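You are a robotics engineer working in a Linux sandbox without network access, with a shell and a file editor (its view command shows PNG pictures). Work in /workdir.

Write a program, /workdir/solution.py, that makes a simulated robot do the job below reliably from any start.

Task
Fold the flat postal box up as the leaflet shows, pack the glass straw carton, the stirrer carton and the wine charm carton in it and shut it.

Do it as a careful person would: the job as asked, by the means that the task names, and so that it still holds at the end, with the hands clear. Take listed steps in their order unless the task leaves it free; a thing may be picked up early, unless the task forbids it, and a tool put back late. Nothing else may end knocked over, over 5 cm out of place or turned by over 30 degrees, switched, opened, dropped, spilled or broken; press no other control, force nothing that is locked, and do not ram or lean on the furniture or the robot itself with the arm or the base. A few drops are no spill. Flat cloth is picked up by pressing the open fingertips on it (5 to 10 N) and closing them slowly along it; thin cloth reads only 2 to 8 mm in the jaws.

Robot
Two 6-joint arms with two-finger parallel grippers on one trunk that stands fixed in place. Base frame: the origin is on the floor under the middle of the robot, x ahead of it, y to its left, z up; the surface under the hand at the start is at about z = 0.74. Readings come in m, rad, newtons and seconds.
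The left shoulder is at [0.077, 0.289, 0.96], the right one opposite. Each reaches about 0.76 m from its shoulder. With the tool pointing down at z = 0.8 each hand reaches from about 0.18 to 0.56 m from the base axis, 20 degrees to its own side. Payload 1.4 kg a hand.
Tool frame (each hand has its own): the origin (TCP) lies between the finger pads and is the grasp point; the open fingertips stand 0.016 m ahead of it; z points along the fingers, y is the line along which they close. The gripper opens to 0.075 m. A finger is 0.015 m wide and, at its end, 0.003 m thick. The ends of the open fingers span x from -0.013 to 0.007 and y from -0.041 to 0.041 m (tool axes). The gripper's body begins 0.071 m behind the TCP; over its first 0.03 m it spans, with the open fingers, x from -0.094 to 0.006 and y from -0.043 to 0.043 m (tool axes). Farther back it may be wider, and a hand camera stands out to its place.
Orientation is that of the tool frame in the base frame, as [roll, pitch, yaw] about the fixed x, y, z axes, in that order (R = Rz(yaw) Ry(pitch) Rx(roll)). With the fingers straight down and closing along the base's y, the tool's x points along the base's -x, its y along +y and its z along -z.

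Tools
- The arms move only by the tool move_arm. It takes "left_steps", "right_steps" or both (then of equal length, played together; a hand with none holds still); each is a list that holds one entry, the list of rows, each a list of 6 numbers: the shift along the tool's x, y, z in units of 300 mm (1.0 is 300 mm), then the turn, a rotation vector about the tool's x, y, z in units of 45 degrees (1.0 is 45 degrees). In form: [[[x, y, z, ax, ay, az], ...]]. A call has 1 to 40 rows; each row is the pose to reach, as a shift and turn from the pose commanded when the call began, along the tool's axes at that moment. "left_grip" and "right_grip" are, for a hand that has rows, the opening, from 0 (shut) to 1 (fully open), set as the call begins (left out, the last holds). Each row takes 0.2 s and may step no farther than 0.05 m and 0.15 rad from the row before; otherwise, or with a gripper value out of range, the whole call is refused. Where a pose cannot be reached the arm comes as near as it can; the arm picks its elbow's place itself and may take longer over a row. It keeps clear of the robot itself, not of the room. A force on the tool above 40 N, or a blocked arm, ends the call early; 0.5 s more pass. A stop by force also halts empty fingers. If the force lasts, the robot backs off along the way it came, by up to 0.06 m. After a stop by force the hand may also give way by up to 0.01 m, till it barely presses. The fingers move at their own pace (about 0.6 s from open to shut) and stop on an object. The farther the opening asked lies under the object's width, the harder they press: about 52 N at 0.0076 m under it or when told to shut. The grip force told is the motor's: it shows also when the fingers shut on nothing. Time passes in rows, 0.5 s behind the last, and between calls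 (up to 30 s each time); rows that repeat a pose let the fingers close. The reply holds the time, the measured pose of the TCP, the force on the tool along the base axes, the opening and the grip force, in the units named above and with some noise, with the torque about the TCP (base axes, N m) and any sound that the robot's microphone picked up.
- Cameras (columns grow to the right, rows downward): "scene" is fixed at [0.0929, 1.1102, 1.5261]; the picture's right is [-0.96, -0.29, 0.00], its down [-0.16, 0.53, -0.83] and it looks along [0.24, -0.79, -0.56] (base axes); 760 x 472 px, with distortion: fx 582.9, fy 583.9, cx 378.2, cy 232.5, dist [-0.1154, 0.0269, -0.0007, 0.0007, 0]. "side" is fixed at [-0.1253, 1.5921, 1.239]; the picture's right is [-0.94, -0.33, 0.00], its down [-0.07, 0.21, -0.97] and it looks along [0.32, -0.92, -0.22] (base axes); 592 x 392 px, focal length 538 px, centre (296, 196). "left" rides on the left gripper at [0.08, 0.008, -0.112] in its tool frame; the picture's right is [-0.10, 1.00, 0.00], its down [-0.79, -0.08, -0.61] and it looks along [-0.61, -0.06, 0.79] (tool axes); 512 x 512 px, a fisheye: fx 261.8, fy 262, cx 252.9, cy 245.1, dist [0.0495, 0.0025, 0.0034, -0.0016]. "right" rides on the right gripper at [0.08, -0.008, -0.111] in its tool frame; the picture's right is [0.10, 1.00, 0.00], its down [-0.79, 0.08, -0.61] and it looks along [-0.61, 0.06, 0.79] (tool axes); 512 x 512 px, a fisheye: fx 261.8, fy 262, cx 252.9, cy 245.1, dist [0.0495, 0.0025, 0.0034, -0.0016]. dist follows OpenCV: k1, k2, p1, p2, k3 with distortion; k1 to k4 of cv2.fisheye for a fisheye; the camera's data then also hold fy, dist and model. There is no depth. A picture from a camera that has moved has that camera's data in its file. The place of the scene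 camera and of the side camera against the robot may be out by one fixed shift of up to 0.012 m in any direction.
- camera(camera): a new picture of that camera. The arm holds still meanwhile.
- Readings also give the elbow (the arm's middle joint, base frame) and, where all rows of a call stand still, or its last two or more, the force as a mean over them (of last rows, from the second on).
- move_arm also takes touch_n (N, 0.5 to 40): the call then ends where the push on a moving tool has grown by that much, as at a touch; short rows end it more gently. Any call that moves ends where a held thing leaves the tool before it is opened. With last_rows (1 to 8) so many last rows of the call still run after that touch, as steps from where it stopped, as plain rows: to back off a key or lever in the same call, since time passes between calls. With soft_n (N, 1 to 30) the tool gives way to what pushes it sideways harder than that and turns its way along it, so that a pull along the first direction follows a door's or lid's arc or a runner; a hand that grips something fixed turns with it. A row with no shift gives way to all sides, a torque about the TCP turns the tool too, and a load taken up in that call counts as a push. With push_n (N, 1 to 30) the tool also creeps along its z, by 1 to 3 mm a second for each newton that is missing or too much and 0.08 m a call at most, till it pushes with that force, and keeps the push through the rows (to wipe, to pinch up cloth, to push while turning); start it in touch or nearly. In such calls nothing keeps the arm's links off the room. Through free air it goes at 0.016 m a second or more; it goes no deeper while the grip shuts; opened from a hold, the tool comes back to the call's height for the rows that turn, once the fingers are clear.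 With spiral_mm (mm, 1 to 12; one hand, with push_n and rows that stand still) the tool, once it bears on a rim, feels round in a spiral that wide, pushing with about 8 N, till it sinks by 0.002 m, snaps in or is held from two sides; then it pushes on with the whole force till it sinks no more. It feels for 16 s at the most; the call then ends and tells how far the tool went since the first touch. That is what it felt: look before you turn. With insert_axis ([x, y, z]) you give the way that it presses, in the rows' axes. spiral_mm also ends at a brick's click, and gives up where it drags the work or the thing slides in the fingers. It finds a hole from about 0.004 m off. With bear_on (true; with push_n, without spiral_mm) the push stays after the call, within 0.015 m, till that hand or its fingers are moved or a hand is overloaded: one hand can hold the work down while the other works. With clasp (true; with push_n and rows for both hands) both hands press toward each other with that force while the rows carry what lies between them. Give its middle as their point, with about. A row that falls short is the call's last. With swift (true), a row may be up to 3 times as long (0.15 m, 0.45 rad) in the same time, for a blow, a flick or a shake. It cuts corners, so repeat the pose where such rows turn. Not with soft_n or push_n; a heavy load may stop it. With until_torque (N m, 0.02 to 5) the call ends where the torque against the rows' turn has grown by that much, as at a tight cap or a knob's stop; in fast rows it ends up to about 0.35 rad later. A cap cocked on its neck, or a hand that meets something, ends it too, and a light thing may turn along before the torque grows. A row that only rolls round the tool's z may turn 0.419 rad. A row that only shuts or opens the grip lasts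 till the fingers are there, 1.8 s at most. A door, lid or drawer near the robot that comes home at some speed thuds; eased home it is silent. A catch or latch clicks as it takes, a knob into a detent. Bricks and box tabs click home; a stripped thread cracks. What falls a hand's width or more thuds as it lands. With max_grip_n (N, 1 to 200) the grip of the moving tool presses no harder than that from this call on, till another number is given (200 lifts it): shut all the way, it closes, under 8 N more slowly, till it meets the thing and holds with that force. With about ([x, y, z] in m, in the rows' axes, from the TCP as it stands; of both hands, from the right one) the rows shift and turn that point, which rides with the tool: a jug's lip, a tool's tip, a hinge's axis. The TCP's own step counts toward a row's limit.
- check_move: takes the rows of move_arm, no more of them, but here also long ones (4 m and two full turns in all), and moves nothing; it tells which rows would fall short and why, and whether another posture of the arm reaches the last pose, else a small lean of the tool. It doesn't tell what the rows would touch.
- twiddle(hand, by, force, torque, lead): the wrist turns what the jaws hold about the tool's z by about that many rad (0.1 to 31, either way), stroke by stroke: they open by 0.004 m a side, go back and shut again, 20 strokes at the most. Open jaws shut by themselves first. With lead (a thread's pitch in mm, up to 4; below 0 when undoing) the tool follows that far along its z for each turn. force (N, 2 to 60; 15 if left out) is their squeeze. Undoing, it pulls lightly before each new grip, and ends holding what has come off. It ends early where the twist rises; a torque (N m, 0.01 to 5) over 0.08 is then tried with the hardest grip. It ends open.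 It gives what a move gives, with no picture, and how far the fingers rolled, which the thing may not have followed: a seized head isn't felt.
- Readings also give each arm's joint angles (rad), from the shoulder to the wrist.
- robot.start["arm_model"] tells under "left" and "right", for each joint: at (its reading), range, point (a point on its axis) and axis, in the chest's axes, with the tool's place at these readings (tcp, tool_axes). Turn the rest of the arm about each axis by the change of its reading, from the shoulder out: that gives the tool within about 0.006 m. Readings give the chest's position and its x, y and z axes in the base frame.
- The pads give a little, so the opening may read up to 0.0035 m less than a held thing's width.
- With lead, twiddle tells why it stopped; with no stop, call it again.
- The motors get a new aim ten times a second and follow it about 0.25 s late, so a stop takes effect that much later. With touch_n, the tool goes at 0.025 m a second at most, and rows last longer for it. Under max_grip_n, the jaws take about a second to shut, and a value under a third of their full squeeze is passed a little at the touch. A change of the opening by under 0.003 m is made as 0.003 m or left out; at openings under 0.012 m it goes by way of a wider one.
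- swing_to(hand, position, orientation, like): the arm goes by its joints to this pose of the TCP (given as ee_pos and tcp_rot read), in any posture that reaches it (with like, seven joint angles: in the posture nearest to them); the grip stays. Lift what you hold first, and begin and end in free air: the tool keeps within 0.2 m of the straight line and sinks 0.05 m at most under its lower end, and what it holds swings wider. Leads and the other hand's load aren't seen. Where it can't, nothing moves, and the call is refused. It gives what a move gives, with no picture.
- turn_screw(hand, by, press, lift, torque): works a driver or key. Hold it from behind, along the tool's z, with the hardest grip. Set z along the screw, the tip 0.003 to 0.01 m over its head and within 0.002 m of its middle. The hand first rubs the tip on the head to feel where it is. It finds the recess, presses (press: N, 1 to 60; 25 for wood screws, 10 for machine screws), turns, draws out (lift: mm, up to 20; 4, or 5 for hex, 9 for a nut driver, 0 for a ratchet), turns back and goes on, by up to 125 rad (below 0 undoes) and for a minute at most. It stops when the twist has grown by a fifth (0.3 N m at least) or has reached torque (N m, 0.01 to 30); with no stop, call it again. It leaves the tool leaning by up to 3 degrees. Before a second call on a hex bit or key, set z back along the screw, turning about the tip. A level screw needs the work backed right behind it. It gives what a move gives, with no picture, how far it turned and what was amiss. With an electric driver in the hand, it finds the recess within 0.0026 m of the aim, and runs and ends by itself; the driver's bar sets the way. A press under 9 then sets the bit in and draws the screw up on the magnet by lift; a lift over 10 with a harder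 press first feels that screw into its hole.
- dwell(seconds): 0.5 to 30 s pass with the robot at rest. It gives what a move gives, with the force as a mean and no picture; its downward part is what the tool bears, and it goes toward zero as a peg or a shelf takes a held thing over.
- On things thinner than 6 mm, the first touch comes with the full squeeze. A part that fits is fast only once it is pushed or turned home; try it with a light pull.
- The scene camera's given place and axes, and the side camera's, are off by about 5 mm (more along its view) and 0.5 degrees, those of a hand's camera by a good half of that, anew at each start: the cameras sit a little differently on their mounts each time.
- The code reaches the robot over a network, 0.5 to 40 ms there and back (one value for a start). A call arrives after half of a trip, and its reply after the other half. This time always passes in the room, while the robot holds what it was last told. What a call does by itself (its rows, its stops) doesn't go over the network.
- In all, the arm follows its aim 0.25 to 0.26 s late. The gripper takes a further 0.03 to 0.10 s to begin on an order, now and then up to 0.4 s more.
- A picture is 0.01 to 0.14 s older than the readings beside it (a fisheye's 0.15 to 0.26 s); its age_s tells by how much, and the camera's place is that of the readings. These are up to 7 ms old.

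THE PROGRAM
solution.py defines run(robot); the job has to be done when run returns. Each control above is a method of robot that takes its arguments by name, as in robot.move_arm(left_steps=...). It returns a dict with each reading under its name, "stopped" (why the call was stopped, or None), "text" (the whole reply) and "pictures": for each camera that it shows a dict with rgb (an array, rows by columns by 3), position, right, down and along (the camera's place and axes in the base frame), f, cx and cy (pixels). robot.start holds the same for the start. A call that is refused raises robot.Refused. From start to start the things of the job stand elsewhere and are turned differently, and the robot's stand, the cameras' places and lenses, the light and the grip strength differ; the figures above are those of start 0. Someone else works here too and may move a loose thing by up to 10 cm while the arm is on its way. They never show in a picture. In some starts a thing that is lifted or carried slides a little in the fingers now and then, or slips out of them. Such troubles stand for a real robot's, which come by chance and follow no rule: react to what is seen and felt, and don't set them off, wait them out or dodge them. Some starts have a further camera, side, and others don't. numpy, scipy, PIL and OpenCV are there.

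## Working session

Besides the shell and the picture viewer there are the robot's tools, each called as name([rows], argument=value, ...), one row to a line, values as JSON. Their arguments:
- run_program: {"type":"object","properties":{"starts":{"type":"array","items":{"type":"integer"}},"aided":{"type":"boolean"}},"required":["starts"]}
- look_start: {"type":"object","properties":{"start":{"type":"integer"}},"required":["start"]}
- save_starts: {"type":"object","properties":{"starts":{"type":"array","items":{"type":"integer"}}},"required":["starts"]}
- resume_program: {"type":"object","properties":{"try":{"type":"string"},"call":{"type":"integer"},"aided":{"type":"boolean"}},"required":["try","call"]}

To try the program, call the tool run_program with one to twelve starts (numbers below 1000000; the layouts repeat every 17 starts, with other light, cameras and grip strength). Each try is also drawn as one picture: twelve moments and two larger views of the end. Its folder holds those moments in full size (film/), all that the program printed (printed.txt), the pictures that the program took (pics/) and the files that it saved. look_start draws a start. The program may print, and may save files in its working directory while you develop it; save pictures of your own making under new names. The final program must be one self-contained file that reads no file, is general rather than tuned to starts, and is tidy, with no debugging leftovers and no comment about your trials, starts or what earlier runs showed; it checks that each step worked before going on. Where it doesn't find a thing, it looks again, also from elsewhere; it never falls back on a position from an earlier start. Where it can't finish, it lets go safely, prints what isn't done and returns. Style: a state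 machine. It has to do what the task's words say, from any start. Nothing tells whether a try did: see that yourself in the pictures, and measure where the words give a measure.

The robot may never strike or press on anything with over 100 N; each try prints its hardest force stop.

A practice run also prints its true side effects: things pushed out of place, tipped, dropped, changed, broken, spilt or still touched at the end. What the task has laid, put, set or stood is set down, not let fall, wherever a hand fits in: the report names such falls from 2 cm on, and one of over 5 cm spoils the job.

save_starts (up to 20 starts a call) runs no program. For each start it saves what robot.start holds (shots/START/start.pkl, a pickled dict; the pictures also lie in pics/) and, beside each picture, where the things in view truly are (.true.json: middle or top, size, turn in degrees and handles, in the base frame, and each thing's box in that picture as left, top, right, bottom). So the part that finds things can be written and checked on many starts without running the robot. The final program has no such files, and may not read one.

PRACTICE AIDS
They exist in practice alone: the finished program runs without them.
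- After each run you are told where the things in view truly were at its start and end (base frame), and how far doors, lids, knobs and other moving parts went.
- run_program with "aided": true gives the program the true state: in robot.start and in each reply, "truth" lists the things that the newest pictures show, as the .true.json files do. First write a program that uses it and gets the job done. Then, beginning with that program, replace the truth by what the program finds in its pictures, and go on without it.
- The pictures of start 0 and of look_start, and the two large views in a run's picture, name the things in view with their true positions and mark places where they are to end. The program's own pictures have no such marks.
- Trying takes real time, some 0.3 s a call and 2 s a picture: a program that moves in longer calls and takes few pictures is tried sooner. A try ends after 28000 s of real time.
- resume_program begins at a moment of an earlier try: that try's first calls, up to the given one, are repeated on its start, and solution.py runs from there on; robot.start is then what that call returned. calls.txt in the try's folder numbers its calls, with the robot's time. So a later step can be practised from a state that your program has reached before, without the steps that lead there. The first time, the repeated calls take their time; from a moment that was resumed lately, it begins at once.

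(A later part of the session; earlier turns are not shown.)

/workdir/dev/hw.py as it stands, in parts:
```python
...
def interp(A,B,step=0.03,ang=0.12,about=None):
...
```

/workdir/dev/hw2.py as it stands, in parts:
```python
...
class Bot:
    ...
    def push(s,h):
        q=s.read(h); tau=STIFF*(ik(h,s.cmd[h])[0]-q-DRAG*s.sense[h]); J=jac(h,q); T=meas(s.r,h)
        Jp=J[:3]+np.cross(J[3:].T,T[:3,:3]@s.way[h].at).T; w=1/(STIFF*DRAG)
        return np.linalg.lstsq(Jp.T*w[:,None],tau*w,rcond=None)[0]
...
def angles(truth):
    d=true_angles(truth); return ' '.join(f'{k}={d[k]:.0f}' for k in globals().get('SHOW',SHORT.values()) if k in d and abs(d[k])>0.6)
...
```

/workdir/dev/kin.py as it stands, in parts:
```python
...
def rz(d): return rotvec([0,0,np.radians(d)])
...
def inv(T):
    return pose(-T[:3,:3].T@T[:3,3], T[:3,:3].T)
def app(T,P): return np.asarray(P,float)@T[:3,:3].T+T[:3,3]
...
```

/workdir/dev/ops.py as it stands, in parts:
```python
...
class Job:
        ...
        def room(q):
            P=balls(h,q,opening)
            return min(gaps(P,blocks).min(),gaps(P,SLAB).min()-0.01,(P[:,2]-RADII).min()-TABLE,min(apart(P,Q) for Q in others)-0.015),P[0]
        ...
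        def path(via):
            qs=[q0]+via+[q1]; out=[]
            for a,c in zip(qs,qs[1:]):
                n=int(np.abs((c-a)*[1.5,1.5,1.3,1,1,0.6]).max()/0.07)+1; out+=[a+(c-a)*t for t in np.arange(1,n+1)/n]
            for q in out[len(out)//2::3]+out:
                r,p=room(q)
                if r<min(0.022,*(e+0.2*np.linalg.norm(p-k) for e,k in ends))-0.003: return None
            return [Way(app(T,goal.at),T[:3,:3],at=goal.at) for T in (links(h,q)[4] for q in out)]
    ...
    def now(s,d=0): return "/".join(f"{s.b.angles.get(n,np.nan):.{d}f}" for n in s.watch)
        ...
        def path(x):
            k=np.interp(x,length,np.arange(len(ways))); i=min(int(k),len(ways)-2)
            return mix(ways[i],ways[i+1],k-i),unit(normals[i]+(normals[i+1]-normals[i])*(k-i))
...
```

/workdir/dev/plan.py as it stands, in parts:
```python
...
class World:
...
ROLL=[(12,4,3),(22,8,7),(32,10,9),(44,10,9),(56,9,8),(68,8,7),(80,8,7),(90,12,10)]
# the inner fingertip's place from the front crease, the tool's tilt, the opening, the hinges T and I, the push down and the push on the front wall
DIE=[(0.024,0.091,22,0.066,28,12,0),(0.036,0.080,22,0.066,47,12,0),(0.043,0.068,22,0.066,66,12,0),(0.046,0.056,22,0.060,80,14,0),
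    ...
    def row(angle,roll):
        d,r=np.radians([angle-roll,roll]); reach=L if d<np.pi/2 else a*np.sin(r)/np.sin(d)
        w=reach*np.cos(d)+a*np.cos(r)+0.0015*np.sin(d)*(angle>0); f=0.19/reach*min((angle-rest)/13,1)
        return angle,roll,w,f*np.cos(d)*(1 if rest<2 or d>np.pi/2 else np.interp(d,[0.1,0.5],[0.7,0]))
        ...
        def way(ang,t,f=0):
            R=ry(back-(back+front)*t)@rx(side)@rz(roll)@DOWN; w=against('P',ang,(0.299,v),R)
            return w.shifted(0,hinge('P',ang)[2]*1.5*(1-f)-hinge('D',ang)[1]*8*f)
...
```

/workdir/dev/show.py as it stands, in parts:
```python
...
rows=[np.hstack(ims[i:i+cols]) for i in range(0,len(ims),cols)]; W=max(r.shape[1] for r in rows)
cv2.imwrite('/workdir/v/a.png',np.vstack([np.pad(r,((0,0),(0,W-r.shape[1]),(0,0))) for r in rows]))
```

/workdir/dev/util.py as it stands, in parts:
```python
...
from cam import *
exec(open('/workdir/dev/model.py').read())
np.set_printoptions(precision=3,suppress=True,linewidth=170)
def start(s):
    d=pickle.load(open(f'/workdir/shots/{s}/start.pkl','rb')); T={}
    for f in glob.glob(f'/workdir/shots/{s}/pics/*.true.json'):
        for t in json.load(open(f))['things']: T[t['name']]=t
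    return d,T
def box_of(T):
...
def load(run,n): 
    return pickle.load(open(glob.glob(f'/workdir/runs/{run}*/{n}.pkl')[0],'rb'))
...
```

```bash
mkdir -p /workdir/src && cd /workdir/src && cat > a_geometry.py <<'EOF'
"""Fold a flat postal box, pack three cartons in it and shut it.

The parts, in their order: geometry, the arms, the model of the box, sight, motion,
the planner, the steps that it chooses among, and the state machine that does the job.
Lengths are in metres and forces in newtons; joints are in radians, other angles in degrees.
"""
import re
from collections import Counter, defaultdict, namedtuple
from functools import lru_cache, partial
from itertools import product

import cv2
import numpy as np
from scipy import ndimage
from scipy.spatial.transform import Rotation

# ======================================================================== geometry

X, Y, UP = np.eye(3)
NOTHING = np.zeros(3)
TABLE = 0.74


class Trouble(Exception):
    """A step cannot go on as it was planned."""


def norm(vectors):
    return np.sqrt(np.square(vectors).sum(-1))


def unit(vectors):
    return vectors / norm(vectors)[..., None]


def cross(a, b):
    a, b = np.asarray(a), np.asarray(b)
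    return a[..., [1, 2, 0]] * b[..., [2, 0, 1]] - a[..., [2, 0, 1]] * b[..., [1, 2, 0]]


def rotation(vector):
    return cv2.Rodrigues(np.array(vector, float))[0]


def rotation_vector(axes):
    return cv2.Rodrigues(np.array(axes))[0].ravel()


def about(axis, degrees):
    return rotation(axis * np.radians(degrees))


def spin(axis, radians):
    """Rotations about the coordinate axis with that number, for an array of angles."""
    i, j = (axis + 1) % 3, (axis + 2) % 3
    axes = np.zeros(np.shape(radians) + (3, 3))
    axes[..., axis, axis] = 1
    axes[..., i, i] = axes[..., j, j] = np.cos(radians)
    axes[..., j, i] = np.sin(radians)
    axes[..., i, j] = -axes[..., j, i]
    return axes


def pose(point, axes=np.eye(3)):
    matrix = np.zeros(np.shape(point)[:-1] + (4, 4))
    matrix[..., :3, :3], matrix[..., :3, 3], matrix[..., 3, 3] = axes, point, 1
    return matrix


def nudge(change):
    """The pose that is given as a shift and a rotation vector."""
    return pose(change[:3], rotation(change[3:]))


def inverse(matrix):
    return np.linalg.inv(matrix)


def apply(matrix, points):
    """Carry one point or a list of points by a pose, or by each of an array of poses."""
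    points = np.asarray(points, float)
    origin = matrix[..., :3, 3] if points.ndim == 1 else matrix[..., None, :3, 3]
    return points @ matrix[..., :3, :3].swapaxes(-1, -2) + origin


def frame(z, x):
    z = unit(z)
    x = unit(x - z * (x @ z))
    return np.column_stack([x, cross(z, x), z])


def on_table(place):
    """The pose of what lies on the table at (x, y, heading)."""
    place = np.asarray(place, float)
    return pose(place * [1, 1, 0] + UP * TABLE, spin(2, np.radians(place[..., 2])))


def azimuth(direction):
    return np.degrees(np.arctan2(direction[1], direction[0]))


def wrap(degrees):
    return (degrees + 180) % 360 - 180


EOF
cat > b_arm.py <<'EOF'
# ======================================================================== the arms

SIDE = {'left': 1, 'right': -1}
OTHER = {'left': 'right', 'right': 'left'}
SHOULDER = {hand: np.array([0.06, 0.3 * side, 0.96]) for hand, side in SIDE.items()}
LIMITS = np.array([[-2.58, -1.535, 0.035, -1.535, 0.035, -2.059],
                   [3.01, 2.059, 3.054, 1.535, 3.106, 2.059]])
UPPER_ARM, FOREARM, WRIST = 0.264, np.array([0.245, 0, 0.06]), 0.074
FLANGE, TOOL = about(Y, 90), np.array([0.044, 0, 0.1663])
TIP = np.array([0, 0, 0.015])
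WIDE = 0.075
DOWN = frame(-UP, -X)

STIFFNESS = np.array([80, 80, 80, 11, 10.5, 10])            # N m per rad that the command is ahead
DRAG = np.array([4.5, 12.5, 9, 8, 8.5, 6]) * 1e-3           # rad by which friction keeps a joint behind
FLEX = np.array([1.5, 0.7, 0.7, 4.3, 2.8, 3]) * 1e-3        # rad per N m that the readings do not show
PLAY = np.array([3.3, 0.6, 0, 0.2, 1.1, 0.4]) * 1e-3        # rad of backlash
MASSES = np.array([1.3, 0.9, 0.45, 0.35, 0.65])

# An arm's faults: the zeros of its joints, then shift and turn of its shoulder and of its camera's mount.
USUAL_FAULTS = np.r_[np.zeros(8), -0.002, -0.002, -0.015, np.zeros(7)]
FAULT_SPREAD = np.r_[8, 14, 10, 33, 26, 30, 9, 3, 3, 4, 5, 2, 3, 2, 3, 5, 5, 5] * 1e-3

Links = namedtuple('Links', 'shoulder elbow wrist centre wrist_axes tool')


def limit_margin(joints):
    return np.minimum(joints - LIMITS[0], LIMITS[1] - joints).min(-1)


def solve_arm(hand, tool):
    """The joints for tool poses, and how far these are from a limit (below 0: out of reach)."""
    side, axes = SIDE[hand], tool[..., :3, :3]
    centre = tool[..., :3, 3] - axes @ TOOL - SHOULDER[hand]
    swing = np.arctan2(centre[..., 1], centre[..., 0])
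    local = spin(2, -swing) @ axes @ FLANGE.T
    pitch = (np.arctan2(-local[..., 2, 0], local[..., 0, 0]) + np.pi / 2) % (2 * np.pi) - np.pi / 2
    yaw = np.arcsin(np.clip(local[..., 1, 0], -1, 1))
    roll = np.arctan2(-local[..., 1, 2], local[..., 1, 1])
    out = norm(centre[..., :2]) - 0.02 - WRIST * np.cos(pitch)
    up = centre[..., 2] + WRIST * np.sin(pitch)
    span, forearm = np.hypot(out, up), norm(FOREARM)
    bend = np.arccos(np.clip((span ** 2 - UPPER_ARM ** 2 - forearm ** 2) / (2 * UPPER_ARM * forearm), -1, 1))
    lift = np.arctan2(out, up) - np.arctan2(forearm * np.sin(bend), UPPER_ARM + forearm * np.cos(bend))
    elbow = bend + np.arctan2(FOREARM[2], FOREARM[0])
    joints = np.stack([-side * swing, lift, elbow, pitch - lift - elbow + np.pi / 2,
                       np.pi / 2 + side * yaw, -side * roll], -1)
    return joints, np.minimum(limit_margin(joints), (UPPER_ARM + forearm - 0.009 - span) * 10)


def links_at(hand, joints):
    side = SIDE[hand]
    swing, lift, elbow, pitch, yaw, roll = np.moveaxis(joints, -1, 0)
    base = spin(2, -side * swing)
    forearm = base @ spin(1, lift + elbow - np.pi / 2)
    wrist_axes = forearm @ spin(1, pitch)
    axes = wrist_axes @ spin(2, side * (yaw - np.pi / 2)) @ spin(0, -side * roll) @ FLANGE
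    shoulder = SHOULDER[hand] + base[..., 0] * 0.02
    elbow = shoulder + (base @ spin(1, lift))[..., 2] * UPPER_ARM
    wrist = elbow + forearm @ FOREARM
    centre = wrist + wrist_axes[..., 0] * WRIST
    return Links(shoulder, elbow, wrist, centre, wrist_axes, pose(centre + axes @ TOOL, axes))


def joint_lines(hand, links):
    """The axes of the six joints, and a point on each."""
    side, level = SIDE[hand], links.wrist_axes[..., 1]
    axes = -side * UP, level, level, level, side * links.wrist_axes[..., 2], -side * links.tool[..., :3, 2]
    points = SHOULDER[hand], links.shoulder, links.elbow, links.wrist, links.centre, links.centre
    return np.stack(np.broadcast_arrays(*axes), -2), np.stack(np.broadcast_arrays(*points), -2)


def jacobian(hand, joints):
    """One row for each joint: the shift and the turn that it gives the tool."""
    links = links_at(hand, joints)
    axes, points = joint_lines(hand, links)
    return np.concatenate([cross(axes, links.tool[..., None, :3, 3] - points), axes], -1)


def weight_torques(hand, joints):
    links = links_at(hand, joints)
    axes, points = joint_lines(hand, links)
    middles = np.vstack([(points[1:4] + points[2:5]) / 2, links.centre + links.tool[:3, 2] * 0.02,
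                         apply(links.tool, [-0.038, 0, -0.09])])
    levers = np.array([MASSES[j:] @ (middles[j:] - points[j + 1]) for j in range(5)])
    return np.r_[0, (cross(levers, -9.81 * UP) * axes[1:]).sum(1)]


def shoulder_fault(hand, faults):
    turn = rotation(faults[9:12])
    return pose(SHOULDER[hand] + faults[6:9] - turn @ SHOULDER[hand], turn)


def true_tool(hand, faults, joints):
    return shoulder_fault(hand, faults) @ links_at(hand, joints + faults[:6]).tool


def _gripper_balls():
    """Rows of x, y, z, radius, and the side to which the ball goes as the jaws open."""
    balls = []
    for z, thickness, belly, count in ((0.013, 0.003, -0.005, 2), (0, 0.005, -0.016, 2), (-0.018, 0.009, -0.031, 3),
                                       (-0.038, 0.016, -0.048, 4), (-0.056, 0.024, -0.05, 3)):
        radius = thickness / 2
        balls += [(x, side * radius, z, radius, side)
                  for x in np.linspace(belly + radius, 0.007 - radius, count) for side in (1, -1)]
    balls += [(x, y, -0.085, 0.019, 0) for x in (-0.078, -0.044, -0.01) for y in (-0.028, 0, 0.028)]
    balls += [(-0.044, 0, -0.12, 0.033, 0), (-0.044, 0, -0.16, 0.036, 0), (0.01, 0, -0.122, 0.012, 0),
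              (0.04, 0, -0.122, 0.012, 0), (0.085, 0, -0.118, 0.024, 0)]
    return np.array(balls)


# For keeping clear, an arm is a set of balls: first the fingers, then the rest of the gripper, then the links.
GRIPPER = _gripper_balls()
FINGERS = np.count_nonzero(GRIPPER[:, 4])
RADII = np.r_[GRIPPER[:, 3], 0.035, 0.036, 0.04, [0.036] * 5, [0.045] * 4]


def gripper_balls(tool, opening):
    return apply(tool, GRIPPER[:, :3] + np.multiply.outer(opening / 2, GRIPPER[:, 4:] * Y))


def arm_balls(hand, joints, opening):
    shoulder, elbow, wrist, centre, wrist_axes, tool = links_at(hand, joints)
    knee = elbow + 0.03 * unit(elbow - (shoulder + wrist) / 2)
    balls = [centre + wrist_axes[..., 2] * 0.05, (wrist + centre) / 2 + wrist_axes[..., 2] * 0.03, wrist]
    balls += [wrist + (knee - wrist) * share for share in np.linspace(0.15, 0.95, 5)]
    balls += [elbow + (shoulder - elbow) * share for share in np.linspace(0, 0.6, 4)]
    return np.concatenate([gripper_balls(tool, opening), np.stack(balls, -2)], -2)


def apart(arms, others):
    """The gap between each arm of `arms` (..., balls, 3) and the nearest of all the `others`."""
    others = others.reshape(-1, len(RADII), 3)
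    radii, others = np.tile(RADII, len(others)).astype(np.float32), others.reshape(-1, 3).astype(np.float32)
    balls = arms.reshape(-1, 3).astype(np.float32)
    squares = np.square(balls).sum(1)[:, None] + np.square(others).sum(1) - 2 * balls @ others.T
    gaps = (np.sqrt(np.abs(squares)) - radii).min(1)
    return (gaps.reshape(arms.shape[:-1]) - RADII).min(-1)


class Way:
    """The tool's point `at` stands at `point`, with the tool's `axes`, and pushes with `force` and `torque`."""

    def __init__(self, point, axes, force=NOTHING, at=TIP, torque=NOTHING):
        self.point, self.axes, self.force, self.at, self.torque = np.array(point, float), axes, force, at, torque

    @property
    def tool(self):
        return pose(self.point - self.axes @ self.at, self.axes)

    @property
    def wrench(self):
        return np.concatenate([self.force, cross(self.axes @ self.at, self.force) + self.torque])

    def within(self, matrix):
        axes = matrix[:3, :3]
        return Way(apply(matrix, self.point), axes @ self.axes, axes @ self.force, self.at, axes @ self.torque)

    def shifted(self, shift=NOTHING):
        """This way, shifted and without its push."""
        return Way(self.point + shift, self.axes, at=self.at)

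    def pushing(self, force):
        return Way(self.point, self.axes, force, self.at)

    def adjusted(self, shift, force=NOTHING):
        return Way(self.point + shift, self.axes, self.force + force, self.at, self.torque)

    def withdrawn(self, distance):
        return self.shifted(-self.axes[:, 2] * distance)

    def toward(self, goal, share):
        point = apply(self.tool, goal.at)
        torque = self.torque + cross(self.point - point, self.force)
        axes = rotation(rotation_vector(goal.axes @ self.axes.T) * share) @ self.axes
        return Way(point + (goal.point - point) * share, axes, self.force + (goal.force - self.force) * share,
                   goal.at, torque + (goal.torque - torque) * share)

    def steps_to(self, goal, step, turn):
        """Ways up to the goal, of which none is far from the last or pushes much harder."""
        ramp = 1 if norm(self.force) < 1.5 and norm(goal.force) < 4.5 else 2.5
        count = max(1, norm(goal.point - apply(self.tool, goal.at)) / step, norm(goal.force - self.force) / ramp,
                    norm(goal.tool[:3, 3] - self.tool[:3, 3]) / 0.03,
                    norm(rotation_vector(goal.axes @ self.axes.T)) / turn)
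        count = int(np.ceil(count - 1e-6))
        return [self.toward(goal, (k + 1) / count) for k in range(count)]


def way_of(tool):
    return Way(apply(tool, TIP), tool[:3, :3])


class Arm:
    """Where an arm truly is, and what has to be commanded to bring it somewhere."""

    def __init__(self, hand, reply):
        self.hand, self.faults = hand, USUAL_FAULTS.copy()
        self.sense, self.grip = np.zeros(6), WIDE
        self.read(reply)
        self.forget_aim()

    def read(self, reply):
        axes = Rotation.from_euler('xyz', reply[self.hand + '_tcp_rot']).as_matrix()
        self.reading = pose(reply[self.hand + '_ee_pos'], axes)
        self.joints = solve_arm(self.hand, self.reading)[0]
        self.opening = reply[self.hand + '_opening']

    def forget_aim(self):
        """Take the readings for the command, as the robot does after a stop."""
        self.command, self.aimed, self.torques, self.adrift = self.reading, self.joints, np.zeros(6), True
        self.way = way_of(self.tool)

    @property
    def bent_joints(self):
        return self.joints + FLEX * (weight_torques(self.hand, self.joints) - self.torques) - PLAY * self.sense

    @property
    def tool(self):
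        return true_tool(self.hand, self.faults, self.bent_joints)

    @property
    def point(self):
        """Where the point of the tool that is being steered has got to."""
        return apply(self.tool, self.way.at)

    @property
    def balls(self):
        """The arm as it stands and as it is commanded: the robot keeps the other arm clear of both."""
        return arm_balls(self.hand, solve_arm(self.hand, np.array([self.way.tool, self.command]))[0], self.opening)

    def aim(self, way, sense=None):
        """The pose to command for a way; it makes up for the arm's faults, friction and give."""
        joints = solve_arm(self.hand, inverse(shoulder_fault(self.hand, self.faults)) @ way.tool)[0] - self.faults[:6]
        self.torques = jacobian(self.hand, joints) @ way.wrench
        joints = joints - FLEX * (weight_torques(self.hand, joints) - self.torques)
        self.sense = np.clip(self.sense + ((joints - self.aimed) / 0.002 if sense is None else sense), -1, 1)
        self.aimed, self.way = joints, way
        return links_at(self.hand, joints + (DRAG + PLAY) * self.sense + self.torques / STIFFNESS).tool


EOF
cat > c_box.py <<'EOF'
# ======================================================================== the box
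# The box's frame lies under the middle of its floor: x points to the lid, y to the left side, z up.
# A panel is given as it lies in the flat blank; its angle counts from there, toward the inside.

CARD = 0.003
Panel = namedtuple('Panel', 'parent crease axis outline')
Hinge = namedtuple('Hinge', 'point outward normal axis')


def _panels():
    def mirrored(points):
        return [(x, -y) for x, y in points][::-1]

    def whole(half):
        return half + mirrored(half)

    side = [(-0.0732, 0.1015), (0.0732, 0.1015), (0.0732, 0.1548), (-0.0732, 0.1548)]
    back_ear = [(0.0732, 0.1035), (0.132, 0.1035), (0.132, 0.1425), (0.112, 0.1535), (0.0732, 0.1535)]
    front_ear = [(-x, y) for x, y in back_ear][::-1]
    wing = [(0.134, 0.097), (0.266, 0.097), (0.249, 0.142), (0.187, 0.142), (0.171, 0.135), (0.156, 0.125),
            (0.143, 0.112)]
    inner = [(-0.1363, 0.0985), (-0.188, 0.0975), (-0.188, 0.074), (-0.191, 0.072), (-0.191, 0.042), (-0.188, 0.04)]
    table = {
        'floor': (None, (0, 0), X, whole([(0.0766, 0.1015), (-0.0766, 0.1015)])),
        'side_l': ('floor', (0, 0.1015), X, side),
        'side_r': ('floor', (0, -0.1015), -X, mirrored(side)),
        'ear_lf': ('side_l', (-0.0732, 0), Y, front_ear),
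        'ear_rf': ('side_r', (-0.0732, 0), Y, mirrored(front_ear)),
        'ear_lb': ('side_l', (0.0732, 0), -Y, back_ear),
        'ear_rb': ('side_r', (0.0732, 0), -Y, mirrored(back_ear)),
        'front': ('floor', (-0.0766, 0), Y, whole([(-0.0766, 0.1025), (-0.1296, 0.1025)])),
        'top': ('front', (-0.1296, 0), Y, whole([(-0.1296, 0.0985), (-0.1363, 0.0985)])),
        'inner': ('top', (-0.1363, 0), Y, whole(inner)),
        'back': ('floor', (0.0766, 0), -Y, whole([(0.1297, 0.1015), (0.0766, 0.1015)])),
        'lid': ('back', (0.1297, 0), -Y, whole([(0.273, 0.097), (0.1297, 0.097)])),
        'wing_l': ('lid', (0, 0.097), X, wing),
        'wing_r': ('lid', (0, -0.097), -X, mirrored(wing)),
        'flap': ('lid', (0.273, 0), -Y, whole([(0.318, 0.078), (0.273, 0.09)])),
    }
    return {name: Panel(parent, np.array([*crease, CARD / 2]), axis, np.array(outline))
            for name, (parent, crease, axis, outline) in table.items()}


PANELS = _panels()
NUMBER = {name: number for number, name in enumerate(PANELS)}
HINGES = list(PANELS)[1:]
SIDES, WINGS = ('side_l', 'side_r'), ('wing_l', 'wing_r')
EARS = ('ear_lf', 'ear_rf', 'ear_lb', 'ear_rb')
FRONT_WALL = ('front', 'top', 'inner')
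PANEL_LOW = np.array([[*panel.outline.min(0), 0] for panel in PANELS.values()])
PANEL_HIGH = np.array([[*panel.outline.max(0), CARD] for panel in PANELS.values()])


def panel_poses(angles):
    """For each panel, the pose that carries it from the flat blank to its place in the box's frame."""
    return _panel_poses(tuple(angles.get(name, 0) for name in HINGES))


@lru_cache(4000)
def _panel_poses(angles):
    poses = [np.eye(4)]
    for name, angle in zip(HINGES, angles):
        panel = PANELS[name]
        turn = about(panel.axis, angle)
        poses.append(poses[NUMBER[panel.parent]] @ pose(panel.crease - turn @ panel.crease, turn))
    return np.array(poses)


def panel_pose(name, angles):
    return panel_poses(angles)[NUMBER[name]]


def hinge(name, angles):
    """A point of a panel's crease, the way from there to its free edge, its inner normal and its axis."""
    matrix, panel = panel_pose(name, angles), PANELS[name]
    axis, normal = matrix[:3, :3] @ panel.axis, matrix[:3, 2]
    return Hinge(apply(matrix, panel.crease), cross(normal, axis), normal, axis)


def with_children(name):
    return [name] + [member for child in HINGES if PANELS[child].parent == name for member in with_children(child)]


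def panel_gaps(points, poses):
    """How far points (..., n, 3) are from each of the panels at poses (..., panels, 4, 4): (..., panels, n)."""
    local = (points[..., None, :, :] - poses[..., None, :3, 3]) @ poses[..., :3, :3]
    beyond = np.maximum(PANEL_LOW[:, None] - local, local - PANEL_HIGH[:, None])
    return norm(np.maximum(beyond, 0)) + np.minimum(beyond.max(-1), 0)


def outline_points(angles):
    """Points round all the panels, in the box's frame."""
    points = []
    for panel, matrix in zip(PANELS.values(), panel_poses(angles)):
        for a, b in zip(panel.outline, np.roll(panel.outline, -1, 0)):
            line = np.linspace(a, b, int(norm(b - a) / 0.04) + 1, endpoint=False)
            points.append(apply(matrix, np.c_[line, np.zeros(len(line))]))
    points = np.vstack(points)
    return points[np.unique(np.round(points / 0.012), axis=0, return_index=True)[1]]


EOF
cat > t0.py <<'EOF'
import pickle,time,sys
for f in ('a_geometry','b_arm','c_box'): exec(open(f+'.py').read())
sys.path.insert(0,'../dev'); import kin
old={}; exec(open('../dev/kin.py').read()+open('../dev/arm.py').read()+open('../dev/model.py').read()+open('../dev/space.py').read(),old)
for s in range(17):
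    d=pickle.load(open(f'../shots/{s}/start.pkl','rb'))
    e=[np.abs(Arm(h,d).joints-np.array(d[h+'_joint angles'])[[0,1,3,4,5,6]]).max() for h in SIDE]; print(s,np.round(e,4),d['chest position'],list(d['pictures']),end=' | ')
q=np.array([0.3,0.5,1.2,1.0,1.3,0.4])
for h in SIDE:
    print(np.abs(jacobian(h,q).T-old['jac'](h,q)).max(),np.abs(weight_torques(h,q)-old['weight_torque'](h,q)).max(),np.abs(arm_balls(h,q,0.03)-old['balls'](h,q,0.03)).max(),np.abs(solve_arm(h,links_at(h,q).tool)[0]-q).max())
Q=q+np.random.randn(1000,10,6)*0.2; T=links_at('left',Q).tool
t=time.time(); solve_arm('left',T); print('ik',time.time()-t); t=time.time(); B=arm_balls('left',Q,np.full((1000,10),0.02)); print(B.shape,time.time()-t)
t=time.time(); print(apart(B[:300,0],B[1,:6]+0.3).shape,time.time()-t,len(outline_points({})))
a=Arm('left',d); t=time.time()
for i in range(100): a.aim(a.way)
print((time.time()-t)/100)
EOF
python3 t0.py
```

```text
0 [0.0005 0.0016] [0.0001, 0.0001, 0.9599] ['scene', 'right', 'left', 'side'] | 1 [0.0009 0.0007] [-0.0001, 0.0001, 0.96] ['scene', 'right', 'left', 'side'] | 2 [0.0017 0.0016] [0.0001, -0.0001, 0.9601] ['scene', 'right', 'left', 'side'] | 3 [0.0019 0.001 ] [-0.0001, 0.0001, 0.9598] ['scene', 'right', 'left', 'side'] | 4 [0.0017 0.0008] [-0.0002, -0.0, 0.96] ['scene', 'right', 'left', 'side'] | 5 [0.0017 0.0009] [-0.0, 0.0002, 0.96] ['scene', 'right', 'left', 'side'] | 6 [0.0015 0.0014] [0.0, -0.0001, 0.9601] ['scene', 'right', 'left', 'side'] | 7 [0.0018 0.0011] [-0.0001, -0.0002, 0.96] ['scene', 'right', 'left', 'side'] | 8 [0.0016 0.0008] [-0.0, 0.0001, 0.96] ['scene', 'right', 'left', 'side'] | 9 [0.0016 0.0021] [0.0, -0.0, 0.96] ['scene', 'right', 'left', 'side'] | 10 [0.0015 0.0014] [0.0002, 0.0, 0.96] ['scene', 'right', 'left', 'side'] | 11 [0.0012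 0.001 ] [0.0, -0.0, 0.96] ['scene', 'right', 'left', 'side'] | 12 [0.0024 0.0014] [-0.0001, -0.0002, 0.96] ['scene', 'right', 'left', 'side'] | 13 [0.001  0.0004] [-0.0001, 0.0001, 0.96] ['scene', 'right', 'left', 'side'] | 14 [0.0014 0.0015] [-0.0001, 0.0001, 0.9599] ['scene', 'right', 'left', 'side'] | 15 [0.0015 0.0014] [-0.0001, -0.0, 0.96] ['scene', 'right', 'left', 'side'] | 16 [0.001 0.002] [-0.0, 0.0, 0.96] ['scene', 'right', 'left', 'side'] | 5.551115123125783e-17 1.3877787807814457e-17 5.551115123125783e-17 2.220446049250313e-16
5.551115123125783e-17 1.3877787807814457e-17 5.551115123125783e-17 2.220446049250313e-16
ik 0.0046787261962890625
(1000, 10, 54, 3) 0.04630756378173828
(300,) 0.04838991165161133 129
0.0003403639793395996
```

```bash
cd /workdir/dev; cat > /tmp/lay.py <<'EOF'
import sys; sys.path.insert(0,'/workdir/dev')
from util import *
ims=[]; names=set()
for s in range(17):
    d,T=start(s); B=box_of(T); im=np.full((200,320,3),255,np.uint8)
    px=lambda P:np.int32(np.stack([160-np.asarray(P)[...,1]*220,200-np.asarray(P)[...,0]*220],-1))
    for n in PANELS:
        P=np.array(PANELS[n][3]); cv2.polylines(im,[px(app(B,np.c_[P,0*P[:,0]]))],True,(0,100,200),1)
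    for n,t in T.items():
        if n.startswith('flat postal') or 'size' not in t: continue
        names.add((n,tuple(np.round(t['size'],3))))
        c=t.get('centre') or t.get('top'); h=np.array(t['size'])/2
        P=app(pose(c,rz(t.get('yaw',0))),[[h[0],h[1],0],[-h[0],h[1],0],[-h[0],-h[1],0],[h[0],-h[1],0]]); cv2.polylines(im,[px(P)],True,(200,0,0) if 'carton' in n else (0,0,0),1)
    for y in (0.3,-0.3): cv2.circle(im,tuple(map(int,px([0.06,y]))),3,(0,0,255),-1)
    cv2.drawMarker(im,tuple(map(int,px([0.41,0.19]))),(0,160,0),0,8)
    cv2.putText(im,str(s),(3,15),0,0.55,(0,0,0),1); cv2.rectangle(im,(0,0),(319,199),(180,180,180),1); ims.append(im)
    print(s,np.round(B[:2,3],3),round(np.degrees(np.arctan2(B[1,0],B[0,0]))),end='; ')
ims+=[ims[0]*0]*3
cv2.imwrite('/workdir/v/a.png',np.vstack([np.hstack(ims[i:i+4]) for i in range(0,20,4)]))
print(sorted(names))
EOF
python3 /tmp/lay.py | sed 's/np.float64//g' | cut -c1-2500
```

```text
0 [0.393 0.166] -2; 1 [0.352 0.164] -16; 2 [0.449 0.145] 1; 3 [0.467 0.347] -11; 4 [0.425 0.233] 26; 5 [0.387 0.286] 116; 6 [0.415 0.251] 47; 7 [0.462 0.085] 26; 8 [0.482 0.202] 67; 9 [0.425 0.162] 79; 10 [0.483 0.18 ] 63; 11 [0.409 0.198] 131; 12 [0.435 0.164] 65; 13 [0.418 0.089] -1; 14 [0.471 0.21 ] 52; 15 [0.403 0.165] -7; 16 [0.409 0.247] 11; [('glass straw carton', ((0.125), (0.04), (0.019))), ('stirrer carton', ((0.115), (0.034), (0.018))), ('white order tray', ((0.18), (0.24), (0.012))), ('wine charm carton', ((0.075), (0.045), (0.02)))]
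```

View /workdir/v/a.png

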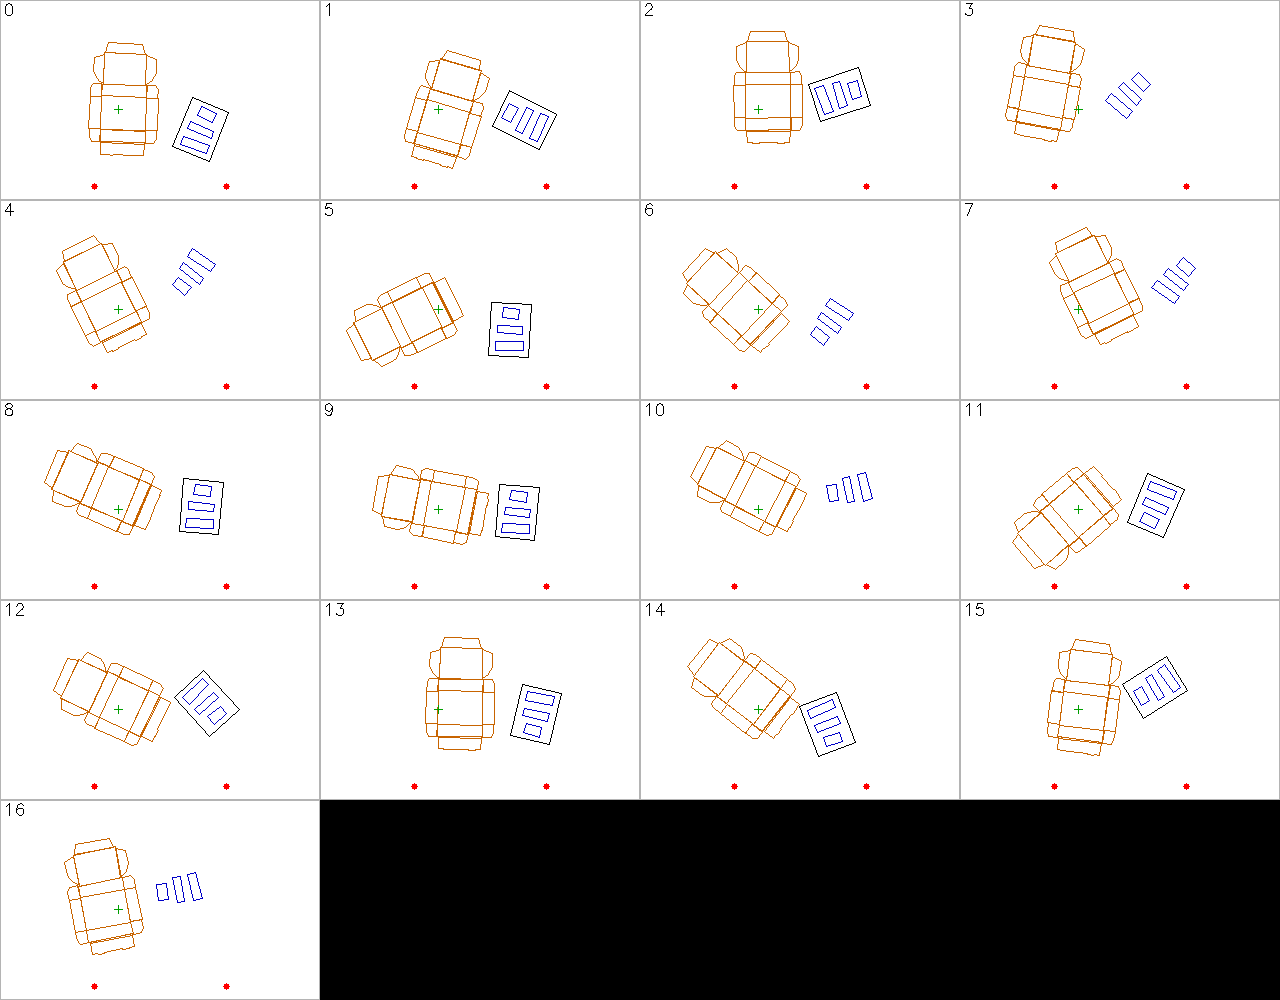

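```bash
cd /workdir; python3 - <<'EOF'
import pickle,glob,re,collections
S=collections.Counter(); K=collections.Counter(); ex={}
for f in glob.glob('runs/*/rec.pkl'):
    try: R=pickle.load(open(f,'rb'))
    except Exception: continue
    for k in R:
        r=k.get('r') if isinstance(k,dict) else None
        if not r: continue
        for key in r:
            K[key]+=1
            if key in('stopped','heard') or 'reach' in key or K[key]<3 and isinstance(r[key],str) and key!='text':
                if r[key]: t=key+': '+re.sub(r'[\d.]+','#',str(r[key]))[:170]; S[t]+=1; ex[t]=str(r[key])
print({k:v for k,v in K.items() if not k.startswith(('left_','right_'))})
for t,n in S.most_common(16): print(n,t.split(':')[0],'::',ex[t][:330])
EOF
```

```text
{'stopped': 5204, 'text': 5204, 'time': 5204, "left joints allow a turn about the tool's z of": 3447, 'chest position': 5204, 'chest axes': 5204, 'truth': 5053, "right joints allow a turn about the tool's z of": 1399, 'left hand out of reach, approached as far as the arm can': 17, 'stops so far': 37, 'stopped in row 2 (left hand)': 3, 'right hand out of reach, approached as far as the arm can': 4, 'stopped in row 5 (left hand)': 1, 'stopped in row 10 (right hand)': 2, 'stopped in row 3 (right hand)': 3, 'stopped in row 1 (right hand)': 4, 'stopped in row 1 (left hand)': 1, 'stopped in row 14 (right hand)': 1, 'stopped in row 2 (right hand)': 2, 'heard': 1, 'the right forearm leant on something, up to 19 N': 1, 'stopped in row 8 (right hand)': 1}
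8 left hand out of reach, approached as far as the arm can :: row 1 (row 1: the arm can't take that pose from this posture; short by 0.0 m and 0.052 rad)
7 stopped :: stopped in row 10 (right hand): the held thing left the tool; the commanded pose is now the measured one
4 left hand out of reach, approached as far as the arm can :: row 1 (row 1: the arm would meet the robot's body; short by 0.003 m and 0.0 rad)
4 stopped :: stopped in row 3 (right hand): the arm was blocked (hand on something outside); the commanded pose is now the measured one
3 right hand out of reach, approached as far as the arm can :: row 1 (row 1: the arm would meet the other arm; short by 0.023 m and 0.07 rad)
3 stopped :: stopped in row 2 (left hand): the force on the tool passed its limit at 40 N (the readings are from after the stop); the commanded pose is now the measured one
3 left hand out of reach, approached as far as the arm can :: row 1 (row 1: the arm would meet the other arm; short by 0.004 m and 0.0 rad)
2 left hand out of reach, approached as far as the arm can :: row 2 (row 2: joint 6 at its end (1 is at the shoulder); short by 0.005 m and 0.052 rad)
2 stopped in row 10 (right hand) :: the held thing left the tool; the commanded pose is now the measured one
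2 stopped in row 3 (right hand) :: the arm was blocked (hand on something outside); the commanded pose is now the measured one
2 stopped :: stopped in row 8 (right hand): the force on the tool passed its limit at 40 N (the readings are from after the stop); the commanded pose is now the measured one
2 stopped in row 2 (right hand) :: the held thing left the tool; the commanded pose is now the measured one
1 stopped :: stopped in row 2 (left hand): the arm was blocked (hand on something outside); the commanded pose is now the measured one
1 stopped in row 2 (left hand) :: the arm was blocked (hand on something outside); the commanded pose is now the measured one
1 stops so far :: 1, the hardest at 40 N
1 stopped in row 5 (left hand) :: the force on the tool passed its limit at 40 N (the readings are from after the stop); the commanded pose is now the measured one
```

```bash
cd /workdir/src && python3 - <<'EOF'
s=open('b_arm.py').read()
a=s.index('def apart('); b=s.index('class Way')
s=s[:a]+'''def apart(arms, others):
    """The gap between each arm of `arms` (..., balls, 3) and the nearest of all the `others`."""
    balls, others = arms[..., BULK, :], others[..., BULK, :].reshape(-1, 3)
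    gaps = cdist(balls.reshape(-1, 3), others) - np.resize(RADII[BULK], len(others))
    return (gaps.min(1).reshape(balls.shape[:-1]) - RADII[BULK]).min(-1)


'''+s[b:]
s=s.replace("[0.045] * 4]\n","[0.045] * 4]\nBULK = np.r_[0:FINGERS:3, FINGERS:len(RADII)]\n")
open('b_arm.py','w').write(s)
s=open('a_geometry.py').read().replace("from scipy.spatial.transform","from scipy.spatial.distance import cdist\nfrom scipy.spatial.transform"); open('a_geometry.py','w').write(s)
EOF
cat > e_motion.py <<'EOF'
# ======================================================================== motion

PARK = {hand: Way([0.33, 0.08 + 0.3 * side, 0.97], DOWN) for hand, side in SIDE.items()}


def rows_between(start, end):
    """Commanded poses from start to end, each within what one row may do."""
    change = inverse(start) @ end
    shift, turn = change[:3, 3], rotation_vector(change[:3, :3])
    count = int(max(norm(shift) / 0.048, norm(turn) / 0.145)) + 1
    return [start @ nudge(np.r_[shift, turn] * (k + 1) / count) for k in range(count)]


def row_of(change):
    return np.r_[change[:3, 3] / 0.3, rotation_vector(change[:3, :3]) / (np.pi / 4)].tolist()


class Hands:
    """Moves the two arms: round what stands on the table, and against the card with a given force."""

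    def __init__(self, robot, scene):
        self.robot, self.scene, self.arms = robot, scene, scene.arms
        self.time, self.heard = robot.start['time'], ''
        self.random = np.random.default_rng(0)

    def __getitem__(self, hand):
        return self.arms[hand]

    def call(self, control, **arguments):
        try:
            reply = getattr(self.robot, control)(**arguments)
        except self.robot.Refused as refusal:
            raise Trouble(f'{control} was refused: {refusal}') from refusal
        self.time = reply['time']
        self.heard += str(reply.get('heard', ''))
        for arm in self.arms.values():
            arm.read(reply)
        return reply

    def wait(self, seconds):
        self.call('dwell', seconds=seconds)

    def move(self, paths, grips=None, step=0.025, turn=0.1, sense=None, **options):
        """Take each hand through its list of ways; `grips` are openings that are set as the move begins."""
        commands = {}
        for hand, ways in paths.items():
            arm, poses = self[hand], [self[hand].command]
            for goal in ways:
                for way in arm.way.steps_to(goal, step, turn):
                    poses += rows_between(poses[-1], arm.aim(way, sense))
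            commands[hand] = poses[1:]
        self.play(commands, grips or {}, options)

    def play(self, commands, grips, options):
        """Send commanded poses to the robot. A panel that leaves the jaws is no reason to stop."""
        while commands:
            count = max(map(len, commands.values()))
            commands = {hand: poses + poses[-1:] * (count - len(poses)) for hand, poses in commands.items()}
            arguments, done = dict(options), min(count, 40)
            for hand, poses in commands.items():
                arguments[hand + '_steps'] = [[row_of(row) for row in inverse(self[hand].command) @ poses[:done]]]
                self[hand].command = poses[done - 1]
                if hand in grips:
                    self[hand].grip = grips[hand]
                    arguments[hand + '_grip'] = grips[hand] / WIDE
            reply, grips = self.call('move_arm', **arguments), {}
            stopped = reply['stopped'] or ''
            if 'left the tool' in stopped and not self.scene.carried:
                done = min(int(re.search(r'row (\d+)', stopped)[1]), done) - 1
                commands = {hand: commands[hand][done:] if hand in commands else [arm.command]
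                            for hand, arm in self.arms.items()}
                for hand, arm in self.arms.items():
                    arm.command, arm.adrift = arm.reading, True
                    commands[hand][:1] = rows_between(arm.reading, commands[hand][0])
                continue
            self.check(reply)
            commands = {hand: poses[done:] for hand, poses in commands.items() if done < count}

    def check(self, reply):
        """Raise Trouble if the call was stopped or an arm fell well short of a row."""
        if reply['stopped']:
            for arm in self.arms.values():
                arm.forget_aim()
            raise Trouble(reply['stopped'])
        for shift, turn in re.findall(r'short by ([\d.]+) m and ([\d.]+) rad', reply['text']):
            for arm in self.arms.values():
                arm.adrift = True
            if float(shift) > 0.02 or float(turn) > 0.12:
                raise Trouble('an arm fell short of its way')

    def grip(self, hand, opening, force=200):
        self.play({hand: [self[hand].command] * 3}, {hand: opening}, {'max_grip_n': force})

    def settle(self, hand):
        """Give the arm its aim outright, since shifts from an unknown command would keep its error."""
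        arm = self[hand]
        command = arm.aim(arm.way)
        like = np.insert(arm.joints, 2, 0).tolist()
        orientation = Rotation.from_matrix(command[:3, :3]).as_euler('xyz').tolist()
        reply = self.call('swing_to', hand=hand, position=command[:3, 3].tolist(), orientation=orientation, like=like)
        arm.command, arm.adrift = command, False
        self.check(reply)

    def route(self, hand, goal, opening):
        """Ways to the goal that keep clear of the box, the other arm and everything else."""
        scene, start = self.scene, self[hand].way
        other, panels = self[OTHER[hand]].balls, scene.box @ panel_poses(scene.angles)

        def clearance(joints):
            balls, radii = arm_balls(hand, joints, opening), RADII
            between_arms = apart(balls, other) - 0.015
            if scene.carried:
                load = apply(links_at(hand, joints).tool, scene.carried.balls)
                balls, radii = np.hstack([balls, load]), np.r_[RADII, [0.015] * load.shape[1]]
            gaps = np.minimum(panel_gaps(balls, panels).min(1), np.minimum(scene.room.gaps(balls), balls[..., 2] - TABLE))
            return np.minimum((gaps - radii).min(1), between_arms), balls[:, 0]

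        def raised(way, shift):
            return np.clip(solve_arm(hand, way.shifted(shift).tool)[0], LIMITS[0] + 0.08, LIMITS[1] - 0.08)

        def detours():
            yield []
            park = raised(PARK[hand], NOTHING)
            for height in (0.05, 0.11, 0.18):
                first, last = raised(start, UP * height), raised(goal, UP * height)
                yield from ([first], [last], [first, last], [first, park, last])
            for k in range(150):
                shifts = self.random.normal([0, 0.04 * SIDE[hand], 0.1], 0.06, (2, 3))
                yield [raised(start, shifts[0])] + [park] * (k % 2) + [raised(goal, shifts[1])]

        ends = solve_arm(hand, np.array([start.tool, goal.tool]))[0]
        end_gaps, end_tips = clearance(ends)
        for detour in detours():
            corners, path = [ends[0], *detour, ends[1]], []
            for a, b in zip(corners, corners[1:]):
                count = int(np.abs((b - a) * [1.5, 1.5, 1.3, 1, 1, 0.6]).max() / 0.07) + 1
                path += list(np.linspace(a, b, count + 1)[1:])
            gaps, tips = clearance(np.array(path))
            needed = np.minimum(0.022, (end_gaps + 0.2 * cdist(tips, end_tips)).min(1)) - 0.003
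            if (gaps >= needed).all():
                tools = links_at(hand, np.array(path)).tool
                return [Way(apply(tool, goal.at), tool[:3, :3], at=goal.at) for tool in tools]
        raise Trouble(f'there is no free way for the {hand} arm')

    def travel(self, hand, goal, opening=None):
        arm = self[hand]
        if opening is not None and opening < arm.grip:
            self.grip(hand, opening)
        grips = {} if opening in (None, arm.grip) else {hand: opening}
        ways = self.route(hand, goal, max(arm.opening, opening or 0))
        self.move({hand: ways}, grips, step=0.04, turn=0.14)
        if arm.adrift:
            self.settle(hand)

    def park(self, hand):
        if norm(self[hand].way.tool - PARK[hand].tool).max() > 0.002:
            self.travel(hand, PARK[hand])

    def press(self, hand, way):
        """Come down on a way from above, gently, and then push with its force."""
        above = [way.shifted(UP * height) for height in (0.012, 0.005, 0.001)]
        self.move({hand: above + [way.pushing(-UP * 3), way]})

    def lift(self, hand, height=0.06):
        way = self[hand].way.shifted()
        self.move({hand: [way, way, way.shifted(UP * height)]})

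    def follow(self, hand, stops, leeway, step=0.008):
        """Go through the stops, and make up for the arm's give by up to `leeway` along each of the box's axes."""
        arm, axes, ahead = self[hand], self.scene.box[:3, :3], np.zeros(3)
        for stop in stops:
            most = np.array(leeway(stop))
            for attempt in range(5):
                ahead = np.clip(ahead, -most, most)
                grips = {} if stop.opening == arm.grip else {hand: stop.opening}
                self.move({hand: [stop.way.adjusted(axes @ ahead)]}, grips, step=step)
                error = (arm.point - stop.way.point) @ axes
                ahead -= 0.7 * error
                if norm(error[most > 0.01]) < 0.004 + 0.001 * attempt:
                    break

    def push_round(self, hand, stops, name, step=0.006, keep=0.6, most=8):
        """Turn a panel through the stops, in steps from where the hand has got to, with the force that it takes.

        Returns whether the hand came to the end without slipping off.
        """
        arm, ways = self[hand], [stop.way for stop in stops]
        normals = [self.scene.box[:3, :3] @ hinge(name, stop.angles).normal for stop in stops]
        marks = np.cumsum([0] + [norm(b.point - apply(a.tool, b.at)) for a, b in zip(ways, ways[1:])])
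        end = marks[-1]

        def place(distance):
            position = np.interp(distance, marks, np.arange(len(ways)))
            i = min(int(position), len(ways) - 2)
            share = position - i
            return ways[i].toward(ways[i + 1], share), unit(normals[i] * (1 - share) + normals[i + 1] * share)

        aim, extra, offset = 0, 0, NOTHING
        for count in range(int(end / step * 1.6) + 12):
            way, normal = place(aim)
            before, after = place(min(aim, end - 0.002) - 0.004)[0], place(aim + 0.002)[0]
            tangent = unit(after.point - apply(before.tool, after.at))
            sense = (solve_arm(hand, after.tool)[0] - solve_arm(hand, before.tool)[0]) / 0.002 if count else None
            self.move({hand: [way.adjusted(offset, normal * extra)]}, step=step * 1.5, sense=sense)
            lag = (way.point - arm.point) @ tangent
            aside = arm.point - way.point + lag * tangent
            if norm(aside) > 0.016 or lag < -0.025:
                return False
            if aim == end and lag < 0.003:
                return True
            if count:
                stiffness = 1 / ((jacobian(hand, arm.joints)[:, :3] @ normal) ** 2 / STIFFNESS).sum()
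                extra = np.clip(extra + 0.6 * max(200, stiffness) * lag, -3, most)
            offset, aim = aside * keep, min(max(aim - lag, 0) + step, end)
        return False


EOF
cat > f_planner.py <<'EOF'
# ======================================================================== the planner
# A step offers each hand many options, as stops in the box's frame. The planner picks those that
# the arms reach and that leave the most room, and finds a better place for the box if there are none.

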